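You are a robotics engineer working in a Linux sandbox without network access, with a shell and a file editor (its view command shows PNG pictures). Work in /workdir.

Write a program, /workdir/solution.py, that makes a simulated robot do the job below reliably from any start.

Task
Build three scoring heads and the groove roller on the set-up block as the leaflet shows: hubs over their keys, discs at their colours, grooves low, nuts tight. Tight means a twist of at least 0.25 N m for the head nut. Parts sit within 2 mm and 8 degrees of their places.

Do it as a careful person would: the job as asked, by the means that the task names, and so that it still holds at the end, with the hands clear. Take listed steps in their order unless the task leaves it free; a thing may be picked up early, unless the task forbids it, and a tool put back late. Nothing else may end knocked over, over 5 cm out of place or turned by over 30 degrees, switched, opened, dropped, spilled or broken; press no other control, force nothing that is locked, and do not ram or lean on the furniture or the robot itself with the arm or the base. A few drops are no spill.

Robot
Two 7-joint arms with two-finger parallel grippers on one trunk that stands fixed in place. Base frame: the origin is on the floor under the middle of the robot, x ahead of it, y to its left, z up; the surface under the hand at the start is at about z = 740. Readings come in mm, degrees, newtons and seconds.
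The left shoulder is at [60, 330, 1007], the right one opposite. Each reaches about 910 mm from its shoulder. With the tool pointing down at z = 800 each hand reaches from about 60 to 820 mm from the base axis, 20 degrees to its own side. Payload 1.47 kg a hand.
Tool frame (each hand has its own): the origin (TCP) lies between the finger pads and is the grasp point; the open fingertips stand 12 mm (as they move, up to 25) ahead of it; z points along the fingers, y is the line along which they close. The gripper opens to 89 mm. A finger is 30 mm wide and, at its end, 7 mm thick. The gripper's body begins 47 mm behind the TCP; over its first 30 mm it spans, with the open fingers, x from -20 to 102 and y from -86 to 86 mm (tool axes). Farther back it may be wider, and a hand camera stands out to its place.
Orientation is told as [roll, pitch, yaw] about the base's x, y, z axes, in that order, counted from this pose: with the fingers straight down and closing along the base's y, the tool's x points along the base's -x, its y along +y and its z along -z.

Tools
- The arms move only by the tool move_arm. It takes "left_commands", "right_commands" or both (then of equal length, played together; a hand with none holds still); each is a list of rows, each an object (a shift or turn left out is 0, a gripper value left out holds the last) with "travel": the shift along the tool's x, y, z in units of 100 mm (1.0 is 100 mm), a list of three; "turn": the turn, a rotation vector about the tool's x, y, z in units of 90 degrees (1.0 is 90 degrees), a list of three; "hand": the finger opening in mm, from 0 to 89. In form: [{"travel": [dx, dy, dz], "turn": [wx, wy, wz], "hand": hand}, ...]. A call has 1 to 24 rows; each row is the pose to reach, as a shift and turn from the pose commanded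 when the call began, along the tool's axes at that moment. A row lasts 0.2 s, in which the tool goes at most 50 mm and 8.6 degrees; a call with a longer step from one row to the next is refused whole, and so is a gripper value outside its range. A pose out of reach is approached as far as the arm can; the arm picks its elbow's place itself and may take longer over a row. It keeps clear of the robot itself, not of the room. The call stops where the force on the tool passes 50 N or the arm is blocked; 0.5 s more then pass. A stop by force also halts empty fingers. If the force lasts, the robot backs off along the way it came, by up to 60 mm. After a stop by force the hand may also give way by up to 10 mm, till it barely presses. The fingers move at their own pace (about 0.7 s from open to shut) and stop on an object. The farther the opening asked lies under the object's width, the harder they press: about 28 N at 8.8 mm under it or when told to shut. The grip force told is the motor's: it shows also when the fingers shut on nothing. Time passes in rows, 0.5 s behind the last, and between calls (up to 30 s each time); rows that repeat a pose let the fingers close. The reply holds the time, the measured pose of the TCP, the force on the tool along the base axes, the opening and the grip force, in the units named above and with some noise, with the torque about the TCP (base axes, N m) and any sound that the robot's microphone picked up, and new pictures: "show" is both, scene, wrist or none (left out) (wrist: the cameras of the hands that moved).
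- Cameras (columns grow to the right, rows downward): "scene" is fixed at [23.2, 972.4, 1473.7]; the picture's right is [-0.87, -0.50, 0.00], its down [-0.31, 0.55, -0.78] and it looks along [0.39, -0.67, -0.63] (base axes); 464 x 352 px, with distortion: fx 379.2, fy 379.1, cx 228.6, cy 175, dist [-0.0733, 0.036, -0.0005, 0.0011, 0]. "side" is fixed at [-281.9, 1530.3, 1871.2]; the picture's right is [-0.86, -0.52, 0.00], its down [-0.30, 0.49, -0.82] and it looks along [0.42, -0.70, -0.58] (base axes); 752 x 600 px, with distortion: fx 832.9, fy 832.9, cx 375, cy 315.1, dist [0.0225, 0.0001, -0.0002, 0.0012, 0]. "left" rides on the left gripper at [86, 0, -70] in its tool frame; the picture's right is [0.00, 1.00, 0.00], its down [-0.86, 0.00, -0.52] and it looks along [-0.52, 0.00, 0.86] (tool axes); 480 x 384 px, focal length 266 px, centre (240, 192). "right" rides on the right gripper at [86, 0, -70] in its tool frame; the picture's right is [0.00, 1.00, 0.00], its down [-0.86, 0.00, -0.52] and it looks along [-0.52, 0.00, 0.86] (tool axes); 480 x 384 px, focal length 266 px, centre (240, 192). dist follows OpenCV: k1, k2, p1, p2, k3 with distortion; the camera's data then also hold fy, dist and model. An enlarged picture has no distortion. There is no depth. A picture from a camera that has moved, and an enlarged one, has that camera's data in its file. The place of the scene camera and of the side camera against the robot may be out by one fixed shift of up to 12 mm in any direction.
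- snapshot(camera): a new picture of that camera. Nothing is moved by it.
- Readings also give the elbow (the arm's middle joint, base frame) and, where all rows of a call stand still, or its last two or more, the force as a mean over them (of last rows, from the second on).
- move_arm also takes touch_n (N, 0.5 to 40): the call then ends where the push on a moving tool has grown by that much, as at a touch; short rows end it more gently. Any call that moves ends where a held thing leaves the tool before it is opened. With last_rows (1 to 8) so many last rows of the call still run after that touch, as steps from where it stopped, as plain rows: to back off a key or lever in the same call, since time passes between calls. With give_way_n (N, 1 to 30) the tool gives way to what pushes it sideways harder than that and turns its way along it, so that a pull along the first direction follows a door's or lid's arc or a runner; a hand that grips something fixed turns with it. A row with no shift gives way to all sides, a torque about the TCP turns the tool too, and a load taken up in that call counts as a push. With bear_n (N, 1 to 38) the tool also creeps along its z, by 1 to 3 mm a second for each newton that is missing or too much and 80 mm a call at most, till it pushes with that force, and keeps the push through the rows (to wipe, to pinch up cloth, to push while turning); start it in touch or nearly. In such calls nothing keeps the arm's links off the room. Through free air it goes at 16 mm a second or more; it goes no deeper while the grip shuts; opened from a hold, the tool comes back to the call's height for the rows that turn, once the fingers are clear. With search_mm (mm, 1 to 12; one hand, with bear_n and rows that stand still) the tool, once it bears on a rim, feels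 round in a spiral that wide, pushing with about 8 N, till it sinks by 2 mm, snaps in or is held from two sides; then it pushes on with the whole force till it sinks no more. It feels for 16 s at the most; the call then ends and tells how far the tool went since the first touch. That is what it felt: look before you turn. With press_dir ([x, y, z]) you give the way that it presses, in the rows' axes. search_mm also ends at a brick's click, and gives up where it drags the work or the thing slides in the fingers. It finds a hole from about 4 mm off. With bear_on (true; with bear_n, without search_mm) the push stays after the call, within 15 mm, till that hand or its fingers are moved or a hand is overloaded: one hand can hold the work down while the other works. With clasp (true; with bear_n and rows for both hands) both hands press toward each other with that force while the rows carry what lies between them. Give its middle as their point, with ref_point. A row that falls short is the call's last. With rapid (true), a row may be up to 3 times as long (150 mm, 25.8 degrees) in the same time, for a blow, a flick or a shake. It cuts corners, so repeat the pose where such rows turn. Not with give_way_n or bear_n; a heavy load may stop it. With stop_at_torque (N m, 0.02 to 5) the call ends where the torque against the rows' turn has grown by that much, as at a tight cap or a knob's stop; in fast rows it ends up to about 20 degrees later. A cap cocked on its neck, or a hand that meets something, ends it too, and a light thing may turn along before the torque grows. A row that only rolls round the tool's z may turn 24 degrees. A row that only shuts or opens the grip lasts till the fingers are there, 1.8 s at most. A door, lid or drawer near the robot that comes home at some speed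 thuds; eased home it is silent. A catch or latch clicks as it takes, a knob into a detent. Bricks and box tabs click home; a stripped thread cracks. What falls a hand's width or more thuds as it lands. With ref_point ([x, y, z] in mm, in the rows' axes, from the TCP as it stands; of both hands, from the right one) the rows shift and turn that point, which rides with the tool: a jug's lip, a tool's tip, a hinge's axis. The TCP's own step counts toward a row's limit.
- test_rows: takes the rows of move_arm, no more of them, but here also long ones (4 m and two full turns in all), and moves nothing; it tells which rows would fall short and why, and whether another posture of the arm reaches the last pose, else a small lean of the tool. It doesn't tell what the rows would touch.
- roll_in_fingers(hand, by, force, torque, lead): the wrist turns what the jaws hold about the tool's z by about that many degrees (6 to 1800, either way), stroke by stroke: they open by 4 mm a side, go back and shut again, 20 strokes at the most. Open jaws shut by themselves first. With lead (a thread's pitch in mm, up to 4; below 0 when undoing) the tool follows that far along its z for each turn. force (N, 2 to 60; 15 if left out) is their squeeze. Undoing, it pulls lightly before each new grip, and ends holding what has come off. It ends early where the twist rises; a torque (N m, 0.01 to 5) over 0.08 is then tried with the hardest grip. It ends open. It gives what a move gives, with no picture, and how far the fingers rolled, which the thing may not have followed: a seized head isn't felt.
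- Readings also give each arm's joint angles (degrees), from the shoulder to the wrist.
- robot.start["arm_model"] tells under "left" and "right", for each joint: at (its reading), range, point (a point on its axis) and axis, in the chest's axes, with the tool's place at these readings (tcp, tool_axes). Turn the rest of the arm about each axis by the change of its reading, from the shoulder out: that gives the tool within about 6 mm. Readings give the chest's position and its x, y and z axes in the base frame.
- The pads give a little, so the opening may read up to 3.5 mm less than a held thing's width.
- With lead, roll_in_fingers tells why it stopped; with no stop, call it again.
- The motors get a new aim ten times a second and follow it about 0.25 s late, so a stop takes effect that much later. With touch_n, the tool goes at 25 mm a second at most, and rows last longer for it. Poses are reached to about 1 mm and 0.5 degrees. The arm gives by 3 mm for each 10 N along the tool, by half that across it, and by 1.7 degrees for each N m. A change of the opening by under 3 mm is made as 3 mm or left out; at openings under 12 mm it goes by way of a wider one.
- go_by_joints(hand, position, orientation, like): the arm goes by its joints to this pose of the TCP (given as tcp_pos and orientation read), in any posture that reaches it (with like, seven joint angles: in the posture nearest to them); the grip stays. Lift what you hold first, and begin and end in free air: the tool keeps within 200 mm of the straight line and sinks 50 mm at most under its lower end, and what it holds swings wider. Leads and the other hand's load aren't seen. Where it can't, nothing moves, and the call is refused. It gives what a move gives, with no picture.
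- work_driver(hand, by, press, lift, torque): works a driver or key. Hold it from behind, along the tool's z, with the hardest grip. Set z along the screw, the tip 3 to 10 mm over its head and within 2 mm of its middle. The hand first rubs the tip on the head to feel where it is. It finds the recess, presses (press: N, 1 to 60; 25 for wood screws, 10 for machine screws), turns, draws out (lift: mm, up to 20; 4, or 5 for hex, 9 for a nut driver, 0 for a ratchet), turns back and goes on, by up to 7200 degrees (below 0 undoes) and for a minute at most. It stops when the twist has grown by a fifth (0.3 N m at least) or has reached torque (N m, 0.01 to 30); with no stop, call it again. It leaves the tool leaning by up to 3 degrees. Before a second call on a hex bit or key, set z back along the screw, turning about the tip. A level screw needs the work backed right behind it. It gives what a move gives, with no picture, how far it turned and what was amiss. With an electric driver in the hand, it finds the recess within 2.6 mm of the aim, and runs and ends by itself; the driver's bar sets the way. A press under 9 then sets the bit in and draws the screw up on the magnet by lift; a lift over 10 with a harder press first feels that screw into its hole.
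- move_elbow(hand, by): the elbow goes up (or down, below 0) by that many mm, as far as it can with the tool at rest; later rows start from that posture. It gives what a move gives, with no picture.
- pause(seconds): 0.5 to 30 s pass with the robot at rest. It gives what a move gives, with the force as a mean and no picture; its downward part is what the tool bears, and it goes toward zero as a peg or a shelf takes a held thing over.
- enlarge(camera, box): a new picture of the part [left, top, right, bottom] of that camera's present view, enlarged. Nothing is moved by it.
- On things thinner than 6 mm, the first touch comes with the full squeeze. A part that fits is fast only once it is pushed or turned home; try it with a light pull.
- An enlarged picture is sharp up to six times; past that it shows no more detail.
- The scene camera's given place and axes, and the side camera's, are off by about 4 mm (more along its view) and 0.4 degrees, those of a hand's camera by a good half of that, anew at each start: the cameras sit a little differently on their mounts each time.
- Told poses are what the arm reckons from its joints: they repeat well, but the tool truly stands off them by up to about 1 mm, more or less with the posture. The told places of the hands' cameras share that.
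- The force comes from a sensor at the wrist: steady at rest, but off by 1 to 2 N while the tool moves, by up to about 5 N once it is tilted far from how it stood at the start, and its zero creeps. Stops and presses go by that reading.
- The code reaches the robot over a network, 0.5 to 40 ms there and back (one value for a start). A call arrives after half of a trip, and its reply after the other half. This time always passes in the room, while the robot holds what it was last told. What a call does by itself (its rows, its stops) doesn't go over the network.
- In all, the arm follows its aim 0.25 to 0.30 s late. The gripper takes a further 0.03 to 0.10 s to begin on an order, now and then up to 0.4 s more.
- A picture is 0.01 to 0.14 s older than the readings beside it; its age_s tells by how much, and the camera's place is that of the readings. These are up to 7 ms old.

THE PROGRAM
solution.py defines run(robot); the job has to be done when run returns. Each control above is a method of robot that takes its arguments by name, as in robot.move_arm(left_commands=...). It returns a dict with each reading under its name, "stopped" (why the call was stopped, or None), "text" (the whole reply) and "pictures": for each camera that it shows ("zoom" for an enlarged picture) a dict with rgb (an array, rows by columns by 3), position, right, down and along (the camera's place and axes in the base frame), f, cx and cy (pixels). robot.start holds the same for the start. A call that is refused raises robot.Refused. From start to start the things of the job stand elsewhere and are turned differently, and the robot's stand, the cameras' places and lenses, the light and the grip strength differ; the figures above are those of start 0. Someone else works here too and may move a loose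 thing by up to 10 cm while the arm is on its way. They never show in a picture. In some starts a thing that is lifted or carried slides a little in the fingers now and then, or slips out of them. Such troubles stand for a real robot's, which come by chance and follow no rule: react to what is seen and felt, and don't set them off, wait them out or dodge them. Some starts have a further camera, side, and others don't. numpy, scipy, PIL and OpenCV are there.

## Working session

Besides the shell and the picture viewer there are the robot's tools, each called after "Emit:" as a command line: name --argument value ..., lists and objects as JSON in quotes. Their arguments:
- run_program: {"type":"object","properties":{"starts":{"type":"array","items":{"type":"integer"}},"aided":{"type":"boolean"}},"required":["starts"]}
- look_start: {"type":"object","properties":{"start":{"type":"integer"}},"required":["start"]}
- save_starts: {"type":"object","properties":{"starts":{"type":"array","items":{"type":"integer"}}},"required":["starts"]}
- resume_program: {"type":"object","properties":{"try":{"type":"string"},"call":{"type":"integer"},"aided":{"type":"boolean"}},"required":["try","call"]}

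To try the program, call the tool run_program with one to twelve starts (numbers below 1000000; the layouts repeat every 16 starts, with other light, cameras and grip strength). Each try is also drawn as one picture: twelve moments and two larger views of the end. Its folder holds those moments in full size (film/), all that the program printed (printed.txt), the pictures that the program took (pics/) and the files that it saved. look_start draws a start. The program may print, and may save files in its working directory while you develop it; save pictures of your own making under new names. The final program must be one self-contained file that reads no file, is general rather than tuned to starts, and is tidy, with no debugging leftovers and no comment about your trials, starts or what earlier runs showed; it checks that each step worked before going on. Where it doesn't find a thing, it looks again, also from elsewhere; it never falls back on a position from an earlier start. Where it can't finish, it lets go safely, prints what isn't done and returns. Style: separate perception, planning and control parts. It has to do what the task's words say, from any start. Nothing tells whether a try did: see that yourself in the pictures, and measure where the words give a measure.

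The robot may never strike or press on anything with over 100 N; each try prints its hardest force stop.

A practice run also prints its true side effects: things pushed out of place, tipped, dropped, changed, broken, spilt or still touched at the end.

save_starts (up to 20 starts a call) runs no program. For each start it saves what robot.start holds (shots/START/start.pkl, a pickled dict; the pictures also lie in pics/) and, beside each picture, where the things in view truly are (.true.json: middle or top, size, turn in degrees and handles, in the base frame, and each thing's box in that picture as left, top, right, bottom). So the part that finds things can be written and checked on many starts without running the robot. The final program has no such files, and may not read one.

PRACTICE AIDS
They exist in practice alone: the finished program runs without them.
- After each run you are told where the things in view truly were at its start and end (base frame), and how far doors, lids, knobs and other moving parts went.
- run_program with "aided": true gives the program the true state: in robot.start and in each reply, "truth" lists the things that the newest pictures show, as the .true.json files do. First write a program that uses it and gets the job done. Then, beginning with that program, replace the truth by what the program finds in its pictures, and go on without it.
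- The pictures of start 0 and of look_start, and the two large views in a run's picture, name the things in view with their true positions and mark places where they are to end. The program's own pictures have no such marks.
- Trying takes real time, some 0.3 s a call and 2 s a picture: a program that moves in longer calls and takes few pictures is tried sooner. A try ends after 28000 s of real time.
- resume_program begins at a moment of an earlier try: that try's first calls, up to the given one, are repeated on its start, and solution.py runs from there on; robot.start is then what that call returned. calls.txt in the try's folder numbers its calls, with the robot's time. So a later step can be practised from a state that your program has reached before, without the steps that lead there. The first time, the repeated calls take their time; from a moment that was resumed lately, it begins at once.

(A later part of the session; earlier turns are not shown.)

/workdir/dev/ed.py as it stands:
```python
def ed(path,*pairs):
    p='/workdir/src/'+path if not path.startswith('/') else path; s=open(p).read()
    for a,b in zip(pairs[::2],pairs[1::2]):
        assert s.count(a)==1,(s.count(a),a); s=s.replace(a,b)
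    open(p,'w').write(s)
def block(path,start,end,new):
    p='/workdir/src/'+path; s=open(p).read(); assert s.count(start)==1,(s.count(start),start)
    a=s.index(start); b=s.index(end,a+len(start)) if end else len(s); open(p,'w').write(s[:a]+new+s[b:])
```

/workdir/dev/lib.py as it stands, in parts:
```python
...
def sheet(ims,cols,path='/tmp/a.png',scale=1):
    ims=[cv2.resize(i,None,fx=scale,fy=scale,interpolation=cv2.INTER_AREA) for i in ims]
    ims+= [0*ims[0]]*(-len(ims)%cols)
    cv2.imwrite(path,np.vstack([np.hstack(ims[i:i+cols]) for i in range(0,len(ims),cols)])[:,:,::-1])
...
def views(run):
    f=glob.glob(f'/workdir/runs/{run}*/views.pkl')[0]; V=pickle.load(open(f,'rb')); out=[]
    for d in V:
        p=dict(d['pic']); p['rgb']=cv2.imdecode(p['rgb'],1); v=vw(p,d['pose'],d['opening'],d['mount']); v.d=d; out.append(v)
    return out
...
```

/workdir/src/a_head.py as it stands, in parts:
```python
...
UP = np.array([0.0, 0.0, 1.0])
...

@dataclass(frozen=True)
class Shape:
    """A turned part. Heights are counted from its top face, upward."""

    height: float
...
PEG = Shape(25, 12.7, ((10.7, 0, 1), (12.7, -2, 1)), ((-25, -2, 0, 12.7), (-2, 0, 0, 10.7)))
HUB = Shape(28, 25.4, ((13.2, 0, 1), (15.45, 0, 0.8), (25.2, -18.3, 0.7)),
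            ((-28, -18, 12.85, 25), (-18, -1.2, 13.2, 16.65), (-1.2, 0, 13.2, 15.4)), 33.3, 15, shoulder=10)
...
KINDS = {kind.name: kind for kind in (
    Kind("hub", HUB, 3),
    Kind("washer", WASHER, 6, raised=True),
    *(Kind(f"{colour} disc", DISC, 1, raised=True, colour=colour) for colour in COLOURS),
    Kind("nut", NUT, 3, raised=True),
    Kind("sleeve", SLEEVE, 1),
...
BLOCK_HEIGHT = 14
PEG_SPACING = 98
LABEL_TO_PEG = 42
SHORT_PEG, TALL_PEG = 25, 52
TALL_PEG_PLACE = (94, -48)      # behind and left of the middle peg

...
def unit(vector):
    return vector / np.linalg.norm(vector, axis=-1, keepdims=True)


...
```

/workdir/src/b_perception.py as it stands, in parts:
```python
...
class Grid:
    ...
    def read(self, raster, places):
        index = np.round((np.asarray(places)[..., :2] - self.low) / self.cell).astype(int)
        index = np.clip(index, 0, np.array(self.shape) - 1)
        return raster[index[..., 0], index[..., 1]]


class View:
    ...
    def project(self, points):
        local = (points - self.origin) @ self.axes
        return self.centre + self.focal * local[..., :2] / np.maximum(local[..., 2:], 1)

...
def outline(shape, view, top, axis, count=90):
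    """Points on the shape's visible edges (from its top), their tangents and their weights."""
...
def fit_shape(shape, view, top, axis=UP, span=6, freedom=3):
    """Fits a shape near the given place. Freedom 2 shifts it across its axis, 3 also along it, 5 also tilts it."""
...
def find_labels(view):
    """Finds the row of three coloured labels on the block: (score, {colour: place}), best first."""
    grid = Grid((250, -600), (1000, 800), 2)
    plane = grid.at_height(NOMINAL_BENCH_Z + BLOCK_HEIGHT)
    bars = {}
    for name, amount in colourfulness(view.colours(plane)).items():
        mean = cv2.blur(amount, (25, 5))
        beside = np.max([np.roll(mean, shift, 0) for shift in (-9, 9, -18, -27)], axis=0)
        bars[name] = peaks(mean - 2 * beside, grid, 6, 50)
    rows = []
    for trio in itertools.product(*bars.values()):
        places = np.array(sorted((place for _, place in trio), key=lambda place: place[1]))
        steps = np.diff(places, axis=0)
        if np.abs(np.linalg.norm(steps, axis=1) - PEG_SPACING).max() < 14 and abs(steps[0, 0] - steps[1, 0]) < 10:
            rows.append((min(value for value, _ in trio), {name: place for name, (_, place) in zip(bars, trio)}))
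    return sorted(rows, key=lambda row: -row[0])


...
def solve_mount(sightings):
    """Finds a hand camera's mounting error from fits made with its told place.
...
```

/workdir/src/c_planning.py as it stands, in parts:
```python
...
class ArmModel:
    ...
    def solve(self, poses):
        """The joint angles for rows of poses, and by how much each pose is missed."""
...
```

```bash
cd /workdir && cat dev/x_log.py dev/lib.py dev/show.py dev/x_bundle.py dev/ed.py; cat /tmp/t4.py /tmp/t6.py; ls runs; ls runs/*015* runs/*014*
```

```text
# ---- development logging (not part of the final program) ----
import functools, pickle, traceback
_LOG=open('log.txt','w',buffering=1); _S=dict(n=0,pic=0,truth={},clock=0,depth=0,views=[])
_NAMES={'head hub':'hub','head washer':'washer','yellow head disc':'yellow disc','red head disc':'red disc','blue head disc':'blue disc','head nut':'nut','bearing sleeve':'sleeve','groove roller':'roller','end collar':'collar'}
def _f(x):
    if isinstance(x,np.ndarray): return '['+' '.join('%.1f'%v for v in x.ravel()[:9])+']' if np.abs(x).max()>1.01 else '['+' '.join('%.3f'%v for v in x.ravel()[:9])+']'
    if isinstance(x,(float,np.floating)): return '%.2f'%x
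    if isinstance(x,Hand): return x.side
    if isinstance(x,Kind): return x.name
    if isinstance(x,Shape): return next((k.name.split()[-1] for k in KINDS.values() if k.shape is x),'peg')
    if isinstance(x,Peg): return x.name+'-peg'
    if isinstance(x,Part): return x.kind.name+_f(x.top)+(' key%.0f'%x.keyway if x.keyway is not None else '')
    if isinstance(x,Fit): return 'fit%s %slean%.1f q%.2f'%(_f(x.top),'ax'+_f(x.axis)+' ' if x.lean>.01 else '',x.lean,x.quality)
    if isinstance(x,View): return 'V%s'%getattr(x,'no','')
    if isinstance(x,Hold): return 'hold%s ax%s'%(_f(x.top),_f(x.axis))
    if isinstance(x,Carry): return 'carry c%.1f %s %s yaw%.0f -> %s yaw%.0f'%(x.cost,_f(x.hold.part),_f(x.hold),x.pick_yaw,_f(x.goal),x.goal_yaw)
    if isinstance(x,(tuple,list)): return '('+', '.join(_f(v) for v in x[:4])+')'
    if isinstance(x,dict): return '{'+', '.join('%s:%s'%(k,_f(v)) for k,v in x.items())+'}'
    if isinstance(x,(Bench,ArmModel,Explorer)): return ''
    return str(x)
def log(*a): _LOG.write('%4d %6.1f %s%s\n'%(_S['n'],_S['clock'],' '*_S['depth'],' '.join(v if isinstance(v,str) else _f(v) for v in a)))
def _trace(owner,name,enter=False,after=None):
    fn=owner[name] if isinstance(owner,dict) else getattr(owner,name,None)
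    if fn is None: return
    @functools.wraps(fn)
    def w(*a,**k):
        args=' '.join(_f(v) for v in a)
        if enter: log('>'+name,args); _S['depth']+=1
        try: r=fn(*a,**k)
        except Exception as e:
            log('!'+name,'' if enter else args,repr(e)); raise
        finally: _S['depth']-=enter
        if not enter or after: log(name,'' if enter else args,'=',r,after(*a) if after else '')
        return r
    if isinstance(owner,dict): owner[name]=w
    else: setattr(owner,name,w)
_st=lambda h,*a:'pose%s F%s M%.2f open%.1f'%(_f(h.pose),_f(h.reading('ft_force')),h.reading('moment')[2],h.opening)
for _n in ('fit','pick','slide_on','set_down','hand_over','search','tighten','calibrate','look_for_parts','recover','stand_up','let_go','take_off','press_home','work_in'): _trace(Fitter,_n,True)
for _n in ('sight','is_seated','note','measure_twist'): _trace(Fitter,_n)
_trace(Fitter,'measure_hold',after=lambda s,h,*a:_f(h.hold))
for _n in ('lower','set_opening','wiggle'): _trace(Hand,_n,after=_st)
_trace(Hand,'settle',after=lambda h,p,*a:'miss'+_f(h.pose-p))
for _n in ('identify','keyway_direction','plan_carry','solve_mount'): _trace(globals(),_n)
_view=Hand.view
def _v(self,picture,calibrated=True):
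    v=_view(self,picture,calibrated); v.no=len(_S['views']); _S['views'].append(dict(pic={k:(cv2.imencode('.png',x)[1] if k=='rgb' else x) for k,x in picture.items()},pose=self.pose,opening=self.opening,mount=self.mount*calibrated,truth=_S.get('last_truth'),call=_S['n'])); return v
Hand.view=_v
class _Robot:
    def __init__(s,r): s._r=r; s.start=r.start; s.Refused=r.Refused
    def __getattr__(s,name):
        def call(**k):
            r=getattr(s._r,name)(**k); _S['n']+=1; _S['clock']=r.get('clock',_S['clock'])
            if r.get('truth'): _S['last_truth']=[(_NAMES[t['name']],t['centre'],t['yaw'],t['tilt']) for t in r['truth'] if t['name'] in _NAMES]
            extra=[l for l in r['text'].split('\n') if l and 'joints allow' not in l and not l.startswith(('left_','right_','chest','clock','pictures','picture'))] if name not in('enlarge','snapshot') else []
            if extra or r.get('stopped'): log('  ~'+name,' | '.join(extra)[:330].replace('the force on the tool changed by as much as was asked; the commanded pose now lies on the row\'s line','TOUCH'))
            return r
        return call
_run=run
def run(robot):
    try: _run(_Robot(robot))
    except Exception: log(traceback.format_exc()); raise
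    finally: log('end'); pickle.dump(_S['views'],open('views.pkl','wb'))
import glob, sys, pickle, json
sys.dont_write_bytecode=True
exec(compile(''.join(open(f).read() for f in sorted(glob.glob('/workdir/src/[a-y]_*.py'))),'/workdir/solution_src','exec'))
NAMES={'head hub':'hub','head washer':'washer','yellow head disc':'yellow disc','red head disc':'red disc','blue head disc':'blue disc','head nut':'nut','bearing sleeve':'sleeve','groove roller':'roller','end collar':'collar'}
def shot(s,side):
    d=pickle.load(open(f'/workdir/shots/{s}/start.pkl','rb'))
    pose=np.r_[d[side+'_tcp_pos'],d[side+'_orientation']]
    f=(pose[:3]+finger_corners(d[side+'_opening'])@tool_axes(pose).T).reshape(2,-1,3)
    return View(d['pictures'][side],np.zeros(6),f)
def truth(s):
    T=[]
    for c in ('left','right','scene'):
        t=json.load(open(f'/workdir/shots/{s}/pics/000_{c}.true.json')); t=t.get('things',t)
        for k in t:
            if k['name'] in NAMES and not any(np.allclose(k['centre'],o[1]) for o in T): T.append((NAMES[k['name']],np.array(k['centre']),k['yaw']))
    return T
def gathered():
    for f in sorted(glob.glob('/workdir/runs/01[0-2]_*/gather.pkl')): yield f.split('/')[3],pickle.load(open(f,'rb'))
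def vw(pic,pose,opening=89,mount=np.zeros(6)):
    return View(pic,mount,placed(pose,finger_corners(opening).reshape(-1,3)).reshape(2,-1,3))
def sheet(ims,cols,path='/tmp/a.png',scale=1):
    ims=[cv2.resize(i,None,fx=scale,fy=scale,interpolation=cv2.INTER_AREA) for i in ims]
    ims+= [0*ims[0]]*(-len(ims)%cols)
    cv2.imwrite(path,np.vstack([np.hstack(ims[i:i+cols]) for i in range(0,len(ims),cols)])[:,:,::-1])
def drawn(shape,v,f,text=''):
    im=v.rgb.copy()
    for u in v.project(f.top+outline(shape,v,f.top,f.axis)[0]): cv2.circle(im,tuple(np.round(u).astype(int).tolist()),1,(255,255,0),-1)
    cv2.putText(im,text,(4,26),0,.9,(255,255,255),2); return im
def views(run):
    f=glob.glob(f'/workdir/runs/{run}*/views.pkl')[0]; V=pickle.load(open(f,'rb')); out=[]
    for d in V:
        p=dict(d['pic']); p['rgb']=cv2.imdecode(p['rgb'],1); v=vw(p,d['pose'],d['opening'],d['mount']); v.d=d; out.append(v)
    return out
def masked(v,im):
    im[cv2.Canny(v.clear*255,1,2)>0]=(255,0,255); return im
# usage: show.py run cols scale V-numbers...   (draws the logged fit)
exec(open('/workdir/dev/lib.py').read())
import re
run,cols,scale=sys.argv[1],int(sys.argv[2]),float(sys.argv[3]); V=views(run)
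L=open(glob.glob(f'/workdir/runs/{run}*/log.txt')[0]).read(); ims=[]
SH=dict(hub=HUB,washer=WASHER,disc=DISC,nut=NUT,sleeve=SLEEVE,roller=ROLLER,collar=COLLAR,peg=PEG)
for n in sys.argv[4:]:
    v=V[int(n)]; m=re.search(r'sight +\w+ (\w+) .*\(V%s, fit\[(.*?)\] (?:ax\[(.*?)\] )?lean(\S+) q([\d.]+)'%n,L)
    if m:
        f=Fit(np.array(m[2].split(),float),unit(np.array(m[3].split(),float)) if m[3] else UP,0); im=drawn(SH[m[1]],v,f,f'{n} {m[1]} q{m[5]}')
    else: im=v.rgb.copy(); cv2.putText(im,n,(4,26),0,.9,(255,255,255),2)
    ims.append(masked(v,im))
sheet(ims,cols,scale=scale)

def run(robot):
    import pickle
    F=Fitter(robot); F.find_block(); F.survey(); F.calibrate_right(); b=F.bench; out=[]
    for name in ('hub','washer','red disc','nut','sleeve','roller','collar'):
        part=min((p for p in b.parts if p.kind.name==name),key=lambda p:min(apart(p.top,h.arm.shoulder) for h in (F.left,F.right))-1000*(p.top[1]>50))
        hand=min((F.left,F.right),key=lambda h:apart(part.top,h.arm.shoulder)); sh=part.kind.shape
        for turn,dist in ((-150,140),(-80,170),(0,140),(80,170),(150,140),(0,230)):
            try: F.stand_to_see(hand,part.top,dist,hand.arm.middle_yaw(part.top)+turn,slant=38)
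            except Setback: continue
            v=hand.look_at(part.top-UP*sh.height/3,max(sh.radius,sh.height/1.6)+9); out.append((name,part.top,v.no))
    pickle.dump((out,b.z),open('bundle.pkl','wb'))
def ed(path,*pairs):
    p='/workdir/src/'+path if not path.startswith('/') else path; s=open(p).read()
    for a,b in zip(pairs[::2],pairs[1::2]):
        assert s.count(a)==1,(s.count(a),a); s=s.replace(a,b)
    open(p,'w').write(s)
def block(path,start,end,new):
    p='/workdir/src/'+path; s=open(p).read(); assert s.count(start)==1,(s.count(start),start)
    a=s.index(start); b=s.index(end,a+len(start)) if end else len(s); open(p,'w').write(s[:a]+new+s[b:])
exec(open('/workdir/dev/lib.py').read())
import collections
Q=collections.defaultdict(list); E=[]; ims=[]
for name,g in gathered():
    for d in g['data']:
        for n,top,yaw,pic in d['zooms']:
            v=vw(pic,d['pose']); r=identify(v,top,(740,757))
            if r is None or r[0].name!=n: print('wrong',name,n,r); continue
            Q[n].append(r[1].quality)
            if n=='hub':
                k,c=keyway_direction(v,r[1]); E.append((wrap(np.degrees(np.arctan2(k[1],k[0]))-yaw+90),c))
    b=Bench(); b.middle=g['middle']; col={}
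    for d in g['data'][2:3]+g['data'][5:6]:
        v=vw(d['pic'],d['pose']); be,le=b.block_offsets(b.grid.xy); P=b.grid.at_height(740)[(be>-190)&(be<-70)&(le<130)&(le>-400)]
        col[d['side']]=np.median(v.colours(P[v.sees(P)]),0)
    for d in g['data']:
        v=vw(d['pic'],d['pose']); b.bare|=bare_bench(v,b.grid,740,col[d['side']])
    im=np.dstack([b.leaflets()*255,b.bare*160,b.on_block(b.grid.xy)*255]).astype(np.uint8); ims.append(im[::-1,::-1][40:320,50:570])
    lf=b.leaflets(); nf=0; seen=set(); 
    for d in g['data']:
        v=vw(d['pic'],d['pose']); grid=Grid(v.origin[:2]-[100,420],v.origin[:2]+[520,420],1.5); done=[]
        for t in likely_places(v,grid,740,KINDS.values()):
            if b.grid.read(lf,t) or b.on_block(t) or b.block_offsets(t)[0]<-215 or b.block_offsets(t)[1]<-520 or any(apart(v.along_sight(t,o[2]),o)<30 for o in done): continue
            done.append(t); m=[xy for xy,(n,z,y) in g['T'].items() if apart(v.along_sight(t,z),xy)<10]
            if m: seen.add(m[0])
            else: nf+=1
    print(name,'false+2nuts',nf,'missed',[(n,xy) for xy,(n,z,y) in g['T'].items() if xy not in seen],{k:c.tolist() for k,c in col.items()})
for n,q in Q.items(): print(n,np.percentile(q,[0,10,50]).round(2))
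print(np.array(sorted(E,key=lambda e:e[1])).round(2).T)
sheet(ims,3)
exec(open('/workdir/dev/lib.py').read())
import collections
maps=collections.defaultdict(list); rep=collections.defaultdict(list)
RS=np.arange(11,36.01,.05)
for run in ('015_start16','015_start19','015_start22'):
    V=views(run); out,bz=pickle.load(open(f'runs/{run}/bundle.pkl','rb'))
    for name in dict.fromkeys(n for n,_,_ in out):
        sh=KINDS[name].shape; F=[(V[i],fit_shape(sh,V[i],t,span=8)) for n,t,i in out if n==name]
        if name=='roller' and run.endswith('16'): print('roller 16',[(v.d['call'],round(f.quality,2)) for v,f in F])
        F=[(v,f) for v,f in F if f.quality>.5]
        if len(F)<3: continue
        A=np.zeros((3,3)); b=np.zeros(3)
        for v,f in F: r=unit(f.top-v.origin); M=np.eye(3)-np.outer(r,r); A+=M; b+=M@f.top
        c=np.linalg.solve(A,b)
        rep[name].append('z%+.2f q%.2f along%%[%s] perp%.2f'%(c[2]-KINDS[name].laid_out_top(bz),np.mean([f.quality for v,f in F]),' '.join('%.1f'%(100*(f.top-c)@unit(c-v.origin)/np.linalg.norm(c-v.origin)) for v,f in F),max(np.linalg.norm(np.cross(f.top-c,unit(c-v.origin))) for v,f in F)))
        if len(sys.argv)>1:
          HS=np.arange(1.5,-sh.height-1.5,-.1); HS=HS[(HS>-13)|((name=='hub')&(HS<-16.5)&(HS>-20))|((name=='sleeve')&(HS<-52)&(HS>-57))]
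          for v,f in F:
            top=v.along_sight(f.top,c[2]); im=v.smoothed(.8); g=np.sqrt(cv2.Sobel(im,cv2.CV_32F,1,0)**2+cv2.Sobel(im,cv2.CV_32F,0,1)**2).sum(2)/8; g=g/(g+15)
            toward=direction_of(v.origin-top); ch=[]
            for angs in (np.arange(-50,51,10),np.r_[np.arange(75,106,6),-np.arange(75,106,6)],np.arange(130,231,10)):
                ch.append(np.mean([v.sample(g,top+RS[None,:,None]*heading(toward+a)+HS[:,None,None]*UP) for a in angs],0))
            maps[name].append(np.dstack(ch))
for k,r in rep.items(): print(k); [print('   ',x) for x in r]
if len(sys.argv)>1:
  ims=[]
  for k,m in maps.items():
    im=cv2.resize((np.mean(m,0)*420).clip(0,255).astype(np.uint8),None,fx=1.6,fy=1.6*2,interpolation=cv2.INTER_LINEAR)
    for r in range(12,36): x=int((r-11)*32); cv2.line(im,(x,40),(x,56),(255,255,255)); cv2.putText(im,str(r),(x-8,12),0,.4,(255,255,255))
    for r,h,w in KINDS[k].shape.edges:
        if h>-13: cv2.circle(im,(int((r-11)*32),int((1.5-h)*32)),5,(255,255,0),1)
    cv2.putText(im,k,(300,100),0,1,(255,255,255)); ims.append(im[:{'washer':210,'red disc':170,'nut':150,'hub':150,'sleeve':150,'roller':340,'collar':150}[k]])
  L,R=np.vstack(ims[:4]),np.vstack(ims[4:]); h=max(len(L),len(R))
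  cv2.imwrite('/tmp/a.png',np.hstack([np.pad(x,((0,h-len(x)),(0,0),(0,0))) for x in (L,R)])[:,:,::-1])
002_start0
003_start0
004_start0
005_start0
006_start0
007_start0
008_start0
009_start0
010_start2
011_start7
012_start1
012_start13
012_start24
012_start26
012_start31
012_start36
013_start0
014_start0
015_start16
015_start19
015_start22
runs/014_start0:
calls.txt
film
film.png
log.txt
pics
printed.txt
solution.py
views.pkl

runs/015_start16:
bundle.pkl
calls.txt
film
film.png
log.txt
pics
printed.txt
solution.py
views.pkl

runs/015_start19:
bundle.pkl
calls.txt
film
film.png
log.txt
pics
printed.txt
solution.py
views.pkl

runs/015_start22:
bundle.pkl
calls.txt
film
film.png
log.txt
pics
printed.txt
solution.py
views.pkl
```

View /workdir/start0/pics/000_side.png

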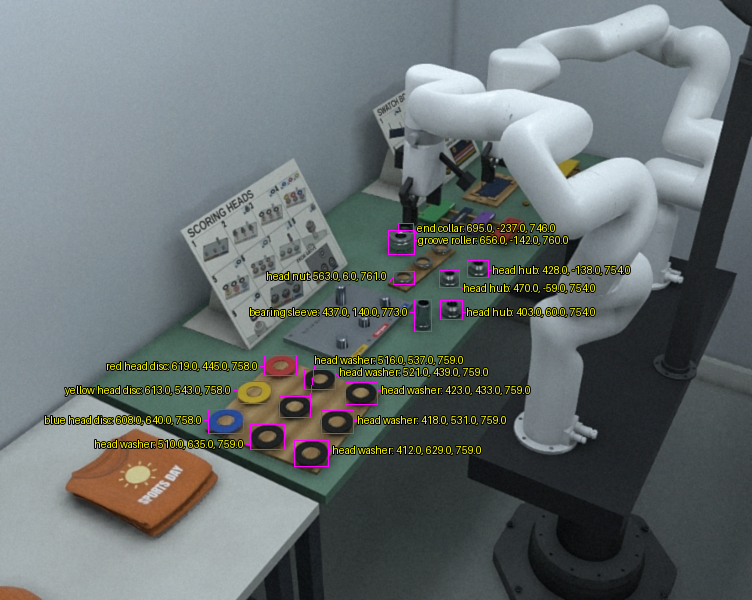

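```bash
cd /workdir && for s in 16 19 22; do echo == $s; grep -E "solve_mount|note|calibrate" runs/015_start$s/log.txt | cut -c1-260 | head -40; done; python3 /tmp/t6.py
```

```text
== 16
   3    5.8 >calibrate  left {yellow:(peg, [542.0 316.7 779.0]), red:(peg, [542.0 218.7 779.0]), blue:(peg, [542.0 120.7 779.0]), tall:(peg, [636.0 170.7 806.0])} ((yellow, 170, 20), (red, 170, 20), (blue, 170, 20), (tall, 150, 10))
  33   47.8  solve_mount ((yellow, V2, [544.1 312.0 781.9]), (red, V3, [544.1 218.0 782.2]), (blue, V4, [544.0 123.9 781.9]), (tall, V5, [637.7 171.5 809.2])) = ([1.0 2.7 1.4 0.0 0.0 0.0], {yellow:[546.5 314.2 782.1], red:[546.5 220.0 782.3], blue:[546.4 126.1
  36   49.6  note  washer[522.2 441.3 760.8] V15 fit[522.2 441.3 760.8] lean0.0 q0.68 = None 
  37   49.6  note  washer[423.4 435.3 761.3] V16 fit[423.4 435.3 761.3] lean0.0 q0.72 = None 
  38   49.6  note  yellow disc[612.2 541.6 762.7] V17 fit[612.2 541.6 762.7] lean0.0 q0.96 = None 
  39   49.6  note  sleeve[437.1 139.5 808.4] V18 fit[437.1 139.5 808.4] lean0.0 q0.80 = None 
  40   49.6  note  nut[562.5 6.4 768.7] V19 fit[562.5 6.4 768.7] lean0.0 q0.86 = None 
  41   49.6  note  hub[403.3 57.3 766.1] V20 fit[403.3 57.3 766.1] lean0.0 q0.63 = None 
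  50   57.4  note  blue disc[606.7 640.0 762.7] V28 fit[606.7 640.0 762.7] lean0.0 q0.97 = None 
  51   57.4  note  washer[515.7 537.7 761.7] V29 fit[515.7 537.7 761.7] lean0.0 q0.74 = None 
  52   57.4  note  washer[510.3 636.8 760.9] V30 fit[510.3 636.8 760.9] lean0.0 q0.67 = None 
  53   57.4  note  washer[411.6 630.6 761.5] V31 fit[411.6 630.6 761.5] lean0.0 q0.76 = None 
  54   57.4  note  red disc[617.8 444.7 763.1] V32 fit[617.8 444.7 763.1] lean0.0 q0.90 = None 
  55   57.4  note  washer[417.1 531.7 762.6] V33 fit[417.1 531.7 762.6] lean0.0 q0.84 = None 
  61   69.1  note  nut[559.1 -83.4 762.7] V36 fit[559.1 -83.4 762.7] lean0.0 q0.91 = None 
  62   69.1  note  nut[551.3 -171.1 763.6] V37 fit[551.3 -171.1 763.6] lean0.0 q0.84 = None 
  63   69.1  note  hub[474.0 -61.0 762.4] V38 fit[474.0 -61.0 762.4] lean0.0 q0.82 = None 
  64   69.1  note  roller[657.5 -144.5 778.4] V39 fit[657.5 -144.5 778.4] lean0.0 q0.76 = None 
  68   73.5  note  collar[697.3 -240.3 750.6] V42 fit[697.3 -240.3 750.6] lean0.0 q0.90 = None 
  69   73.5  note  hub[431.7 -138.9 763.0] V43 fit[431.7 -138.9 763.0] lean0.0 q0.92 = None 
  71   77.3 >calibrate  right {part:(nut, [547.9 -168.8 768.2])} ((part, 190, -11.70), (part, 190, -101.70), (part, 190, -191.70), (part, 190, -281.70))
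  84  102.4  solve_mount ((part, V45, [552.2 -170.8 763.6]), (part, V46, [549.8 -171.7 763.6]), (part, V47, [548.0 -169.4 763.3]), (part, V48, [550.9 -168.0 763.1])) = ([-0.3 -2.2 -1.0 -0.1 0.2 -0.0], {part:[550.3 -170.1 763.3]}, [0.096 0.235 0.290 0.088 0.173
== 19
   2    2.3 >calibrate  left {yellow:(peg, [492.0 319.3 779.0]), red:(peg, [492.0 221.3 779.0]), blue:(peg, [492.0 123.3 779.0]), tall:(peg, [586.0 173.3 806.0])} ((yellow, 170, 20), (red, 170, 20), (blue, 170, 20), (tall, 150, 10))
  32   47.6  solve_mount ((yellow, V2, [494.4 314.3 782.3]), (red, V3, [494.2 220.7 782.5]), (blue, V4, [494.1 127.0 782.6]), (tall, V5, [588.8 174.4 809.9])) = ([-3.1 1.0 0.6 -0.2 0.1 -0.0], {yellow:[496.9 312.4 782.8], red:[496.6 218.6 782.9], blue:[496.6 12
  36   51.1  note  washer[481.8 437.3 760.9] V15 fit[481.8 437.3 760.9] lean0.0 q0.68 = None 
  37   51.1  note  washer[382.9 441.4 760.8] V16 fit[382.9 441.4 760.8] lean0.0 q0.58 = None 
  38   51.1  note  yellow disc[581.2 528.1 763.1] V17 fit[581.2 528.1 763.1] lean0.0 q0.91 = None 
  39   51.1  note  nut[519.6 14.6 769.2] V18 fit[519.6 14.6 769.2] lean0.0 q0.84 = None 
  40   51.1  note  hub[369.3 -2.8 765.2] V19 fit[369.3 -2.8 765.2] lean0.0 q0.68 = None 
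  41   51.1  note  hub[363.6 107.6 766.8] V20 fit[363.6 107.6 766.8] lean0.0 q0.67 = None 
  50   58.7  note  washer[485.6 533.1 762.0] V28 fit[485.6 533.1 762.0] lean0.0 q0.70 = None 
  51   58.7  note  blue disc[585.9 625.7 763.4] V29 fit[585.9 625.7 763.4] lean0.0 q0.97 = None 
  52   58.7  note  washer[489.8 632.2 761.2] V30 fit[489.8 632.2 761.2] lean0.0 q0.68 = None 
  53   58.7  note  washer[386.8 536.7 762.5] V31 fit[386.8 536.7 762.5] lean0.0 q0.85 = None 
  54   58.7  note  washer[391.0 636.0 761.4] V32 fit[391.0 636.0 761.4] lean0.0 q0.74 = None 
  55   58.7  note  red disc[577.8 430.4 763.9] V33 fit[577.8 430.4 763.9] lean0.0 q0.93 = None 
  64   72.8  note  nut[500.8 -67.9 767.5] V38 fit[500.8 -67.9 767.5] lean0.0 q0.88 = None 
  65   72.8  note  roller[610.5 12.0 783.8] V39 fit[610.5 12.0 783.8] lean0.0 q0.72 = None 
  66   72.8  note  collar[683.4 -164.1 755.3] V40 fit[683.4 -164.1 755.3] lean0.0 q0.89 = None 
  67   72.8  note  nut[485.2 -154.8 767.7] V41 fit[485.2 -154.8 767.7] lean0.0 q0.85 = None 
  68   72.8  note  hub[374.1 -169.6 765.3] V42 fit[374.1 -169.6 765.3] lean0.0 q0.68 = None 
  72   77.9  note  sleeve[600.6 -224.8 808.0] V45 fit[600.6 -224.8 808.0] lean0.0 q0.76 = None 
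  74   81.3 >calibrate  right {part:(nut, [484.3 -154.3 769.0])} ((part, 190, -7.50), (part, 190, -97.50), (part, 190, -187.50), (part, 190, -277.50))
  87  106.6  solve_mount ((part, V47, [485.7 -154.6 768.7]), (part, V48, [491.2 -152.9 769.3]), (part, V49, [491.1 -159.0 767.4]), (part, V50, [487.0 -158.9 767.0])) = ([-1.2 2.4 1.2 -0.2 -0.2 0.0], {part:[489.0 -156.8 768.8]}, [0.191 0.455 0.452 0.472 0.155 0
== 22
   3    5.4 >calibrate  left {yellow:(peg, [542.0 218.7 779.0]), red:(peg, [542.0 120.7 779.0]), blue:(peg, [542.0 22.7 779.0]), tall:(peg, [636.0 72.7 806.0])} ((yellow, 170, 20), (red, 170, 20), (blue, 170, 20), (tall, 150, 10))
  33   46.1  solve_mount ((yellow, V2, [545.7 214.3 778.6]), (red, V3, [545.6 120.4 778.6]), (blue, V4, [545.5 26.4 778.6]), (tall, V5, [639.7 73.7 805.7])) = ([-0.4 1.2 0.7 -0.0 -0.1 0.0], {yellow:[547.1 214.4 778.9], red:[547.1 120.4 778.8], blue:[547.1 26.4
  36   48.2  note  washer[424.2 293.8 759.0] V15 fit[424.2 293.8 759.0] lean0.0 q0.76 = None 
  37   48.2  note  washer[522.3 306.4 758.3] V16 fit[522.3 306.4 758.3] lean0.0 q0.70 = None 
  38   48.2  note  yellow disc[605.3 413.3 760.1] V17 fit[605.3 413.3 760.1] lean0.0 q0.98 = None 
  39   48.2  note  nut[530.9 -91.1 764.7] V18 fit[530.9 -91.1 764.7] lean0.0 q0.89 = None 
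  40   48.2  note  hub[426.2 -30.4 762.3] V19 fit[426.2 -30.4 762.3] lean0.0 q0.75 = None 
  41   48.2  note  roller[636.1 -191.5 780.0] V20 fit[636.1 -191.5 780.0] lean0.0 q0.82 = None 
  49   55.4  note  blue disc[593.6 510.9 759.1] V27 fit[593.6 510.9 759.1] lean0.0 q0.98 = None 
  50   55.4  note  washer[509.3 402.0 758.9] V28 fit[509.3 402.0 758.9] lean0.0 q0.83 = None 
  51   55.4  note  washer[497.6 500.1 758.1] V29 fit[497.6 500.1 758.1] lean0.0 q0.72 = None 
  52   55.4  note  washer[411.7 389.8 759.9] V30 fit[411.7 389.8 759.9] lean0.0 q0.95 = None 
  53   55.4  note  washer[399.6 487.6 759.0] V31 fit[399.6 487.6 759.0] lean0.0 q0.80 = None 
  54   55.4  note  red disc[617.7 316.7 759.3] V32 fit[617.7 316.7 759.3] lean0.0 q0.97 = None 
  61   66.9  note  nut[530.1 -176.9 759.1] V36 fit[530.1 -176.9 759.1] lean0.0 q0.94 = None 
  62   66.9  note  collar[611.6 -67.1 747.1] V37 fit[611.6 -67.1 747.1] lean0.0 q0.87 = None 
  63   66.9  note  nut[528.5 -265.3 758.9] V38 fit[528.5 -265.3 758.9] lean0.0 q0.87 = None 
  64   66.9  note  sleeve[818.7 -123.4 799.2] V39 fit[818.7 -123.4 799.2] lean0.0 q0.56 = None 
  65   66.9  note  hub[418.3 -128.7 759.3] V40 fit[418.3 -128.7 759.3] lean0.0 q0.80 = None 
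  70   71.7  note  hub[443.0 -212.5 760.0] V44 fit[443.0 -212.5 760.0] lean0.0 q0.83 = None 
  72   74.9 >calibrate  right {part:(nut, [524.7 -262.5 764.8])} ((part, 190, -21.73), (part, 190, -111.73), (part, 190, -201.73), (part, 190, -291.73))
  88  102.2  solve_mount ((part, V46, [528.7 -265.2 759.7]), (part, V47, [529.7 -269.1 759.7]), (part, V48, [525.0 -269.7 759.0]), (part, V49, [524.5 -265.6 759.3])) = ([-2.7 -0.9 -0.4 -0.0 -0.1 0.0], {part:[527.1 -267.6 759.2]}, [0.166 0.212 0.267 0.222 0.434
roller 16 [(168, 0.08), (170, 0.07), (172, 0.07), (174, 0.05), (177, 0.08), (181, 0.07)]
hub
    z-0.29 q0.66 along%[0.1 2.1 0.4 1.9 2.2 0.2] perp0.31
    z-0.82 q0.65 along%[1.5 1.2 -0.2 1.7 2.2 1.2] perp0.32
    z-5.44 q0.64 along%[0.0 0.5 0.4 1.2 -0.5 1.2] perp0.41
washer
    z-0.08 q0.69 along%[0.9 0.6 0.4 0.5 0.3 0.6] perp0.19
    z-0.22 q0.72 along%[0.6 0.8 0.4 0.7 0.6 0.6] perp0.56
    z-0.18 q0.73 along%[0.6 0.5 0.4 0.6 0.4 0.6] perp0.13
red disc
    z+0.15 q0.94 along%[-0.0 -0.2 -0.2 -0.3 -0.1 -0.1] perp0.24
    z+0.25 q0.93 along%[-0.2 -0.3 -0.4 -0.2 -0.4 -0.5] perp0.19
    z+0.22 q0.95 along%[-0.0 -0.1 -0.2 -0.2 -0.3 -0.2] perp0.23
nut
    z-4.48 q0.84 along%[-0.3 1.3 -0.3 -0.4 -0.3 -0.2] perp0.27
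    z-0.09 q0.83 along%[-1.0 0.7 -0.8 -0.9 -0.8 -0.6] perp0.20
    z-4.93 q0.86 along%[-0.0 0.9 0.1 -0.2 -0.3 0.2] perp0.44
sleeve
    z-0.13 q0.84 along%[0.2 0.3 -0.4 0.2 0.5 -0.3] perp0.29
    z-0.63 q0.81 along%[-0.6 -1.0 -0.9 -0.4 -0.3 -0.4] perp0.39
    z-2.64 q0.62 along%[4.2 2.9 1.8 3.5 2.6 2.9] perp0.58
collar
    z-4.59 q0.91 along%[-0.2 -0.3 -0.4 -0.3 -0.4 -0.3] perp0.22
    z-0.04 q0.89 along%[-0.7 -0.7 -1.1 -0.9 -0.8 -0.6] perp0.32
    z-5.02 q0.88 along%[-0.4 -0.3 -0.6 -0.4 -0.5 -0.1] perp0.64
roller
    z-0.06 q0.66 along%[-0.2 -0.0 -0.1 -0.2 -0.4 -0.2] perp0.32
    z-5.60 q0.62 along%[-1.0 -0.4 -0.2 -0.1] perp0.37
```

```bash
cd /workdir && cat > /tmp/t7.py <<'E'
exec(open('/workdir/dev/lib.py').read())
np.set_printoptions(precision=2,suppress=True,linewidth=200)
for run,mid in (('015_start16',(546.5,220)),('015_start19',(496.6,218.6)),('015_start22',(547.1,120.4)),('014_start0',(546.5,220))):
    V=views(run); mid=np.array(mid)
    P={'yellow':np.r_[mid+[0,94],779],'red':np.r_[mid,779],'blue':np.r_[mid-[0,94],779],'tall':np.r_[mid+[94,-47],806]}
    names=['yellow','red','blue','tall','tall','blue','yellow','red','red','red','red','red']
    S=[]
    print(run)
    for n,v in zip(names,V[2:14]):
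        f=fit_shape(PEG,v,P[n],span=12); print(' ',n,v.d['pose'].round(0),f.top,round(f.quality,2)); S.append((n,v,f.top))
    m,t,miss=solve_mount(S); print(m,t,miss)
E
python3 /tmp/t7.py; python3 - <<'E'
import json,glob
for s in range(16):
    t=json.load(open(f'/workdir/shots/{s}/pics/000_scene.true.json')); t=t.get('things',t)
    print(s,[(k['name'],k.get('centre') or k.get('top')) for k in t if 'block' in k['name'] or 'bench' in k['name'] or 'collar' in k['name']])
E
```

```text
015_start16
  yellow [537. 314. 852.   0.  -0.  23.] [544.12 312.   781.93] 0.9
  red [536. 216. 852.  -0.   0.  22.] [544.06 217.98 782.22] 0.9
  blue [536. 118. 851.  -0.   0.  22.] [544.02 123.94 781.86] 0.91
  tall [641. 172. 862.   0.   0.  10.] [637.71 171.55 809.15] 0.78
  tall [629. 160. 886.   0.   0.  60.] [639.72 170.01 808.95] 0.94
  blue [543. 114. 852.  -0.   0.  97.] [547.94 122.99 782.44] 0.98
  yellow [543. 310. 852.   0.   0. 104.] [548.41 311.46 782.4 ] 0.96
  red [544. 212. 852.   0.  -0. 102.] [548.21 217.22 782.14] 0.97
  red [548. 220. 851.   0.   0. 192.] [549.2  221.79 782.41] 0.95
  red [540. 225. 852.   0.  -0. 282.] [544.97 222.52 781.77] 0.84
  red [604. 244. 943.  -0.   0. 202.] [548.68 222.18 782.34] 0.96
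  red [480. 194. 945.   0.   0.  22.] [544.58 218.04 781.46] 0.89
[1.02 2.72 1.41 0.04 0.03 0.  ] {'yellow': array([546.53, 314.23, 782.12]), 'red': array([546.46, 220.04, 782.27]), 'blue': array([546.43, 126.06, 782.08]), 'tall': array([640.34, 173.08, 809.26])} [0.13 0.09 0.1  0.13 0.13 0.19 0.19 0.13 0.13 0.17 0.13 0.26]
015_start19
  yellow [487. 316. 852.  -0.  -0.  23.] [494.36 314.27 782.33] 0.89
  red [486. 219. 852.   0.   0.  21.] [494.19 220.74 782.48] 0.9
  blue [486. 121. 852.  -0.   0.  20.] [494.15 127.   782.59] 0.94
  tall [591. 174. 862.   0.  -0.   9.] [588.79 174.42 809.91] 0.86
  tall [579. 163. 887.  -0.   0.  58.] [587.43 171.9  809.42] 0.94
  blue [493. 117. 852.   0.  -0.  95.] [494.01 122.78 782.9 ] 0.94
  yellow [494. 313. 851.   0.   0. 103.] [494.57 310.03 782.41] 0.97
  red [493. 215. 851.   0.  -0. 101.] [494.32 216.18 782.81] 0.96
  red [499. 222. 852.   0.   0. 191.] [499.21 216.34 782.79] 0.96
  red [491. 228. 852.   0.  -0. 281.] [498.89 220.66 782.13] 0.82
  red [554. 244. 943.  -0.   0. 201.] [499.76 217.23 782.98] 0.97
  red [430. 198. 944.  -0.  -0.  21.] [494.27 220.35 780.75] 0.9
[-3.14  0.97  0.57 -0.25  0.13 -0.01] {'yellow': array([496.92, 312.36, 782.84]), 'red': array([496.62, 218.65, 782.86]), 'blue': array([496.62, 124.91, 783.12]), 'tall': array([590.73, 171.87, 810.17])} [0.08 0.2  0.07 0.16 0.18 0.1  0.07 0.13 0.22 0.18 0.3  0.55]
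015_start22
  yellow [536. 216. 851.  -0.   0.  22.] [545.69 214.33 778.6 ] 0.9
  red [536. 118. 852.   0.  -0.  21.] [545.56 120.42 778.63] 0.9
  blue [536.  20. 852.   0.   0.  23.] [545.54  26.4  778.62] 0.89
  tall [640.  74. 862.   0.   0.  11.] [639.7   73.69 805.7 ] 0.79
  tall [630.  62. 888.  -0.   0.  61.] [640.    72.32 805.8 ] 0.92
  blue [543.  16. 851.   0.  -0.  98.] [546.82  24.75 779.07] 0.96
  yellow [544. 212. 851.  -0.   0. 107.] [546.99 212.94 778.9 ] 0.97
  red [543. 114. 852.   0.   0. 102.] [546.81 118.85 778.82] 0.97
  red [549. 122. 851.  -0.   0. 191.] [548.83 120.15 779.07] 0.95
  red [541. 128. 852.  -0.  -0. 282.] [547.44 121.82 778.57] 0.86
  red [603. 145. 944.  -0.   0. 201.] [548.72 120.18 778.75] 0.95
  red [480.  96. 944.   0.   0.  22.] [545.73 120.52 778.14] 0.9
[-0.37  1.15  0.7  -0.03 -0.06  0.  ] {'yellow': array([547.1 , 214.38, 778.9 ]), 'red': array([547.1 , 120.36, 778.75]), 'blue': array([547.11,  26.43, 778.75]), 'tall': array([641.23,  73.39, 805.72])} [0.12 0.06 0.08 0.04 0.06 0.15 0.09 0.07 0.13 0.07 0.1  0.19]
014_start0
  yellow [538. 314. 851.   0.   0.  23.] [546.89 312.2  779.12] 0.91
  red [538. 216. 852.   0.   0.  22.] [546.99 218.26 779.21] 0.9
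  blue [538. 118. 852.  -0.  -0.  22.] [546.95 124.36 779.26] 0.92
  tall [642. 172. 862.   0.   0.  10.] [640.39 171.25 806.06] 0.78
  tall [632. 160. 887.   0.   0.  59.] [642.25 172.25 806.38] 0.95
  blue [545. 114. 852.  -0.   0.  96.] [549.22 126.31 779.42] 0.97
  yellow [544. 310. 852.   0.   0. 104.] [548.93 314.59 779.24] 0.97
  red [546. 212. 851.   0.   0. 102.] [549.06 220.7  779.37] 0.97
  red [551. 221. 851.  -0.   0. 192.] [546.57 223.51 779.21] 0.97
  red [542. 225. 852.   0.   0. 282.] [544.03 220.57 778.75] 0.84
  red [606. 244. 943.   0.   0. 202.] [545.98 222.98 779.45] 0.95
  red [482. 194. 945.   0.   0.  22.] [547.25 218.88 779.4 ] 0.91
[ 2.93  0.91  0.52  0.2  -0.15  0.01] {'yellow': array([546.38, 314.65, 778.86]), 'red': array([546.55, 220.86, 778.92]), 'blue': array([546.65, 126.83, 778.85]), 'tall': array([640.42, 173.89, 806.04])} [0.04 0.1  0.08 0.1  0.06 0.13 0.06 0.09 0.1  0.17 0.02 0.12]
0 [('end collar', [695.0, -237.0, 746.0])]
1 [('end collar', [861.0, -213.0, 746.0])]
2 [('end collar', [852.0, -341.0, 746.0])]
3 [('end collar', [687.0, -168.0, 746.0])]
4 [('end collar', [816.0, -168.0, 746.0])]
5 [('end collar', [721.0, -300.0, 746.0])]
6 [('end collar', [611.0, -71.0, 746.0])]
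7 [('end collar', [893.0, -242.0, 746.0])]
8 [('end collar', [722.0, -138.0, 746.0])]
9 [('end collar', [520.0, -88.0, 746.0])]
10 [('end collar', [834.0, -344.0, 746.0])]
11 [('end collar', [746.0, -32.0, 746.0])]
12 [('end collar', [806.0, -221.0, 746.0])]
13 [('end collar', [872.0, -192.0, 746.0])]
14 [('end collar', [715.0, -162.0, 746.0])]
15 [('end collar', [731.0, -180.0, 746.0])]
```

```bash
cd /workdir && cat > /tmp/e1.py <<'E'
exec(open('/workdir/dev/ed.py').read())
block('a_head.py','HUB = Shape(','\n\n@dataclass(frozen=True)\nclass Kind','''HUB = Shape(28, 25.4, ((13.1, 0, 1), (15.45, 0, 0.8), (25.2, -18.3, 0.7)),
            ((-28, -18, 12.85, 25), (-18, -1.2, 13.1, 16.65), (-1.2, 0, 13.1, 15.4)), 33.3, 15, shoulder=10)
WASHER = Shape(3.3, 32.15, ((16.8, 0, 1), (32.15, 0, 1), (32.15, -3.3, 1), (16.8, -3.3, 0.5)),
               ((-3.3, 0, 16.8, 32.15),), 64.5, 6.5, matt=True)
DISC = Shape(2.4, 34.5, ((16.85, 0, 1), (34.55, -1.1, 1)), ((-2.4, 0, 16.85, 33),), 69, 5.5)
NUT = Shape(8, 25.4, ((16.9, 0, 1), (25.4, -0.4, 1)), ((-8, 0, 16.9, 24.9),), 50.8, 6.5)
SLEEVE = Shape(66, 19.8, ((12.9, 0, 1), (14.5, 0, 0.5), (15.7, -1.2, 0.7), (19.5, -54, 0.5)),
               ((-66, -54, 12.9, 19.3), (-54, -1.2, 12.9, 15.7), (-1.2, 0, 12.9, 14.5)), 31.4, 28, shoulder=12)
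ROLLER = Shape(40, 33.3, ((15.95, -0.6, 1), (29.5, -0.4, 1), (33.2, -7.6, 0.7)),
               ((-40, -7.6, 16.6, 33), (-7.6, 0, 16.6, 29.3)), 66.6, 28)
COLLAR = Shape(12.7, 21, ((16.05, -0.5, 1), (21.05, -0.5, 1), (21.05, -12.2, 0.7), (16.05, -12.2, 0.7)),
               ((-12.7, 0, 16.5, 20.5),), 42, 10.5)
''')
ed('a_head.py','PEG_SPACING = 98','PEG_SPACING = 94\nLABEL_SPACING = 98','(94, -48)','(94, -47)')
ed('b_perception.py','- PEG_SPACING).max() < 14','- LABEL_SPACING).max() < 14')
E
python3 /tmp/e1.py; python3 /tmp/t6.py; python3 /tmp/t4.py 2>&1 | cut -c1-200 | grep -v "^01" | head -20
```

```text
roller 16 [(168, 0.06), (170, 0.06), (172, 0.07), (174, 0.05), (177, 0.09), (181, 0.07)]
hub
    z-0.36 q0.66 along%[1.5 1.7 -0.2 1.5 1.7 -0.5] perp0.24
    z-0.87 q0.68 along%[1.5 1.3 -0.9 1.4 1.7 1.6] perp0.34
    z-5.70 q0.60 along%[-0.6 0.8 -0.3 1.7 1.2] perp0.40
washer
    z+0.19 q0.79 along%[0.1 -0.0 -0.3 -0.3 -0.2 -0.2] perp0.15
    z+0.04 q0.79 along%[-0.0 -0.0 -0.3 -0.1 0.0 -0.2] perp0.58
    z+0.11 q0.85 along%[-0.1 -0.2 -0.3 -0.2 -0.1 -0.2] perp0.11
red disc
    z+0.06 q0.94 along%[0.1 -0.0 -0.1 -0.2 -0.0 0.0] perp0.24
    z+0.16 q0.93 along%[-0.1 -0.2 -0.3 -0.1 -0.3 -0.4] perp0.18
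    z+0.12 q0.95 along%[0.1 0.0 -0.1 -0.1 -0.2 -0.1] perp0.23
nut
    z-4.58 q0.84 along%[-0.1 0.2 -0.0 -0.2 -0.1 0.1] perp0.22
    z-0.11 q0.79 along%[-0.6 0.9 -0.4 -0.6 -0.5 -0.2] perp0.21
    z-4.95 q0.79 along%[0.4 1.1 0.4 0.2 0.0 0.6] perp0.43
sleeve
    z-0.13 q0.84 along%[0.5 0.5 -0.2 0.5 0.7 0.0] perp0.29
    z-0.63 q0.81 along%[-0.5 -0.8 -0.7 -0.1 -0.1 -0.2] perp0.39
    z-2.45 q0.63 along%[4.4 4.2 1.4 4.3 1.7 3.2] perp0.73
collar
    z-4.63 q0.90 along%[0.1 0.0 -0.1 0.0 -0.1 0.0] perp0.24
    z-0.08 q0.88 along%[-0.4 -0.3 -0.8 -0.6 -0.5 -0.3] perp0.33
    z-5.06 q0.87 along%[-0.1 -0.1 -0.3 -0.1 -0.2 0.2] perp0.64
roller
    z+0.00 q0.65 along%[-0.5 -0.1 -0.1 -0.3 -0.5 -0.3] perp0.34
    z-5.42 q0.61 along%[-0.3 -0.4 -0.3 -1.3 -0.1] perp0.37
washer [0.66 0.74 0.83]
yellow disc [0.97 0.97 0.99]
red disc [0.95 0.97 0.98]
blue disc [0.95 0.97 0.98]
hub [0.57 0.61 0.66]
sleeve [0.68 0.7  0.81]
collar [0.89 0.9  0.91]
nut [0.71 0.76 0.84]
roller [0.6  0.66 0.71]
[[-0.12 -0.56  0.01  0.59 -0.18  0.5  -0.01 -1.11  0.1  -0.45  0.1   0.07
  -0.54  0.93 -0.71  0.57 -0.25 -1.03 -0.09 -0.13 -0.78 -0.31 -0.15  0.19
   0.22 -0.3  -0.06 -0.61 -0.5   0.06 -0.13 -0.08  0.33 -0.19 -0.1  -0.88
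   0.07 -0.14 -0.54  0.27]
 [ 0.69  0.69  0.75  0.94  1.02  1.07  1.13  1.13  1.2   1.36  1.38  1.39
   1.52  1.54  1.56  1.6   1.64  1.8   1.82  1.82  1.86  1.88  1.92  1.92
   1.95  1.98  2.03  2.03  2.03  2.09  2.1   2.11  2.14  2.17  2.19  2.23
   2.34  2.37  2.49  2.59]]
```

```bash
cd /workdir && cat > /tmp/t8.py <<'E'
exec(open('/workdir/dev/lib.py').read())
name=sys.argv[1]; sh=KINDS[name].shape; ims=[]
for run in ('015_start16','015_start22'):
    V=views(run); out,bz=pickle.load(open(f'runs/{run}/bundle.pkl','rb'))
    F=[(V[i],fit_shape(sh,V[i],t,span=8)) for n,t,i in out if n==name]
    A=np.zeros((3,3)); b=np.zeros(3)
    for v,f in F: r=unit(f.top-v.origin); M=np.eye(3)-np.outer(r,r); A+=M; b+=M@f.top
    c=np.linalg.solve(A,b)
    for v,f in F[0:3:2]:
        im=cv2.resize(v.rgb,None,fx=2,fy=2,interpolation=cv2.INTER_CUBIC)
        for u in v.project(c+outline(sh,v,c,UP,40)[0]): cv2.circle(im,tuple(np.round(2*u+.5).astype(int).tolist()),1,(255,0,0),-1)
        ims.append(im[60:700,160:800])
sheet(ims,2)
E
python3 /tmp/t8.py hub
```

```text
(no output)
```

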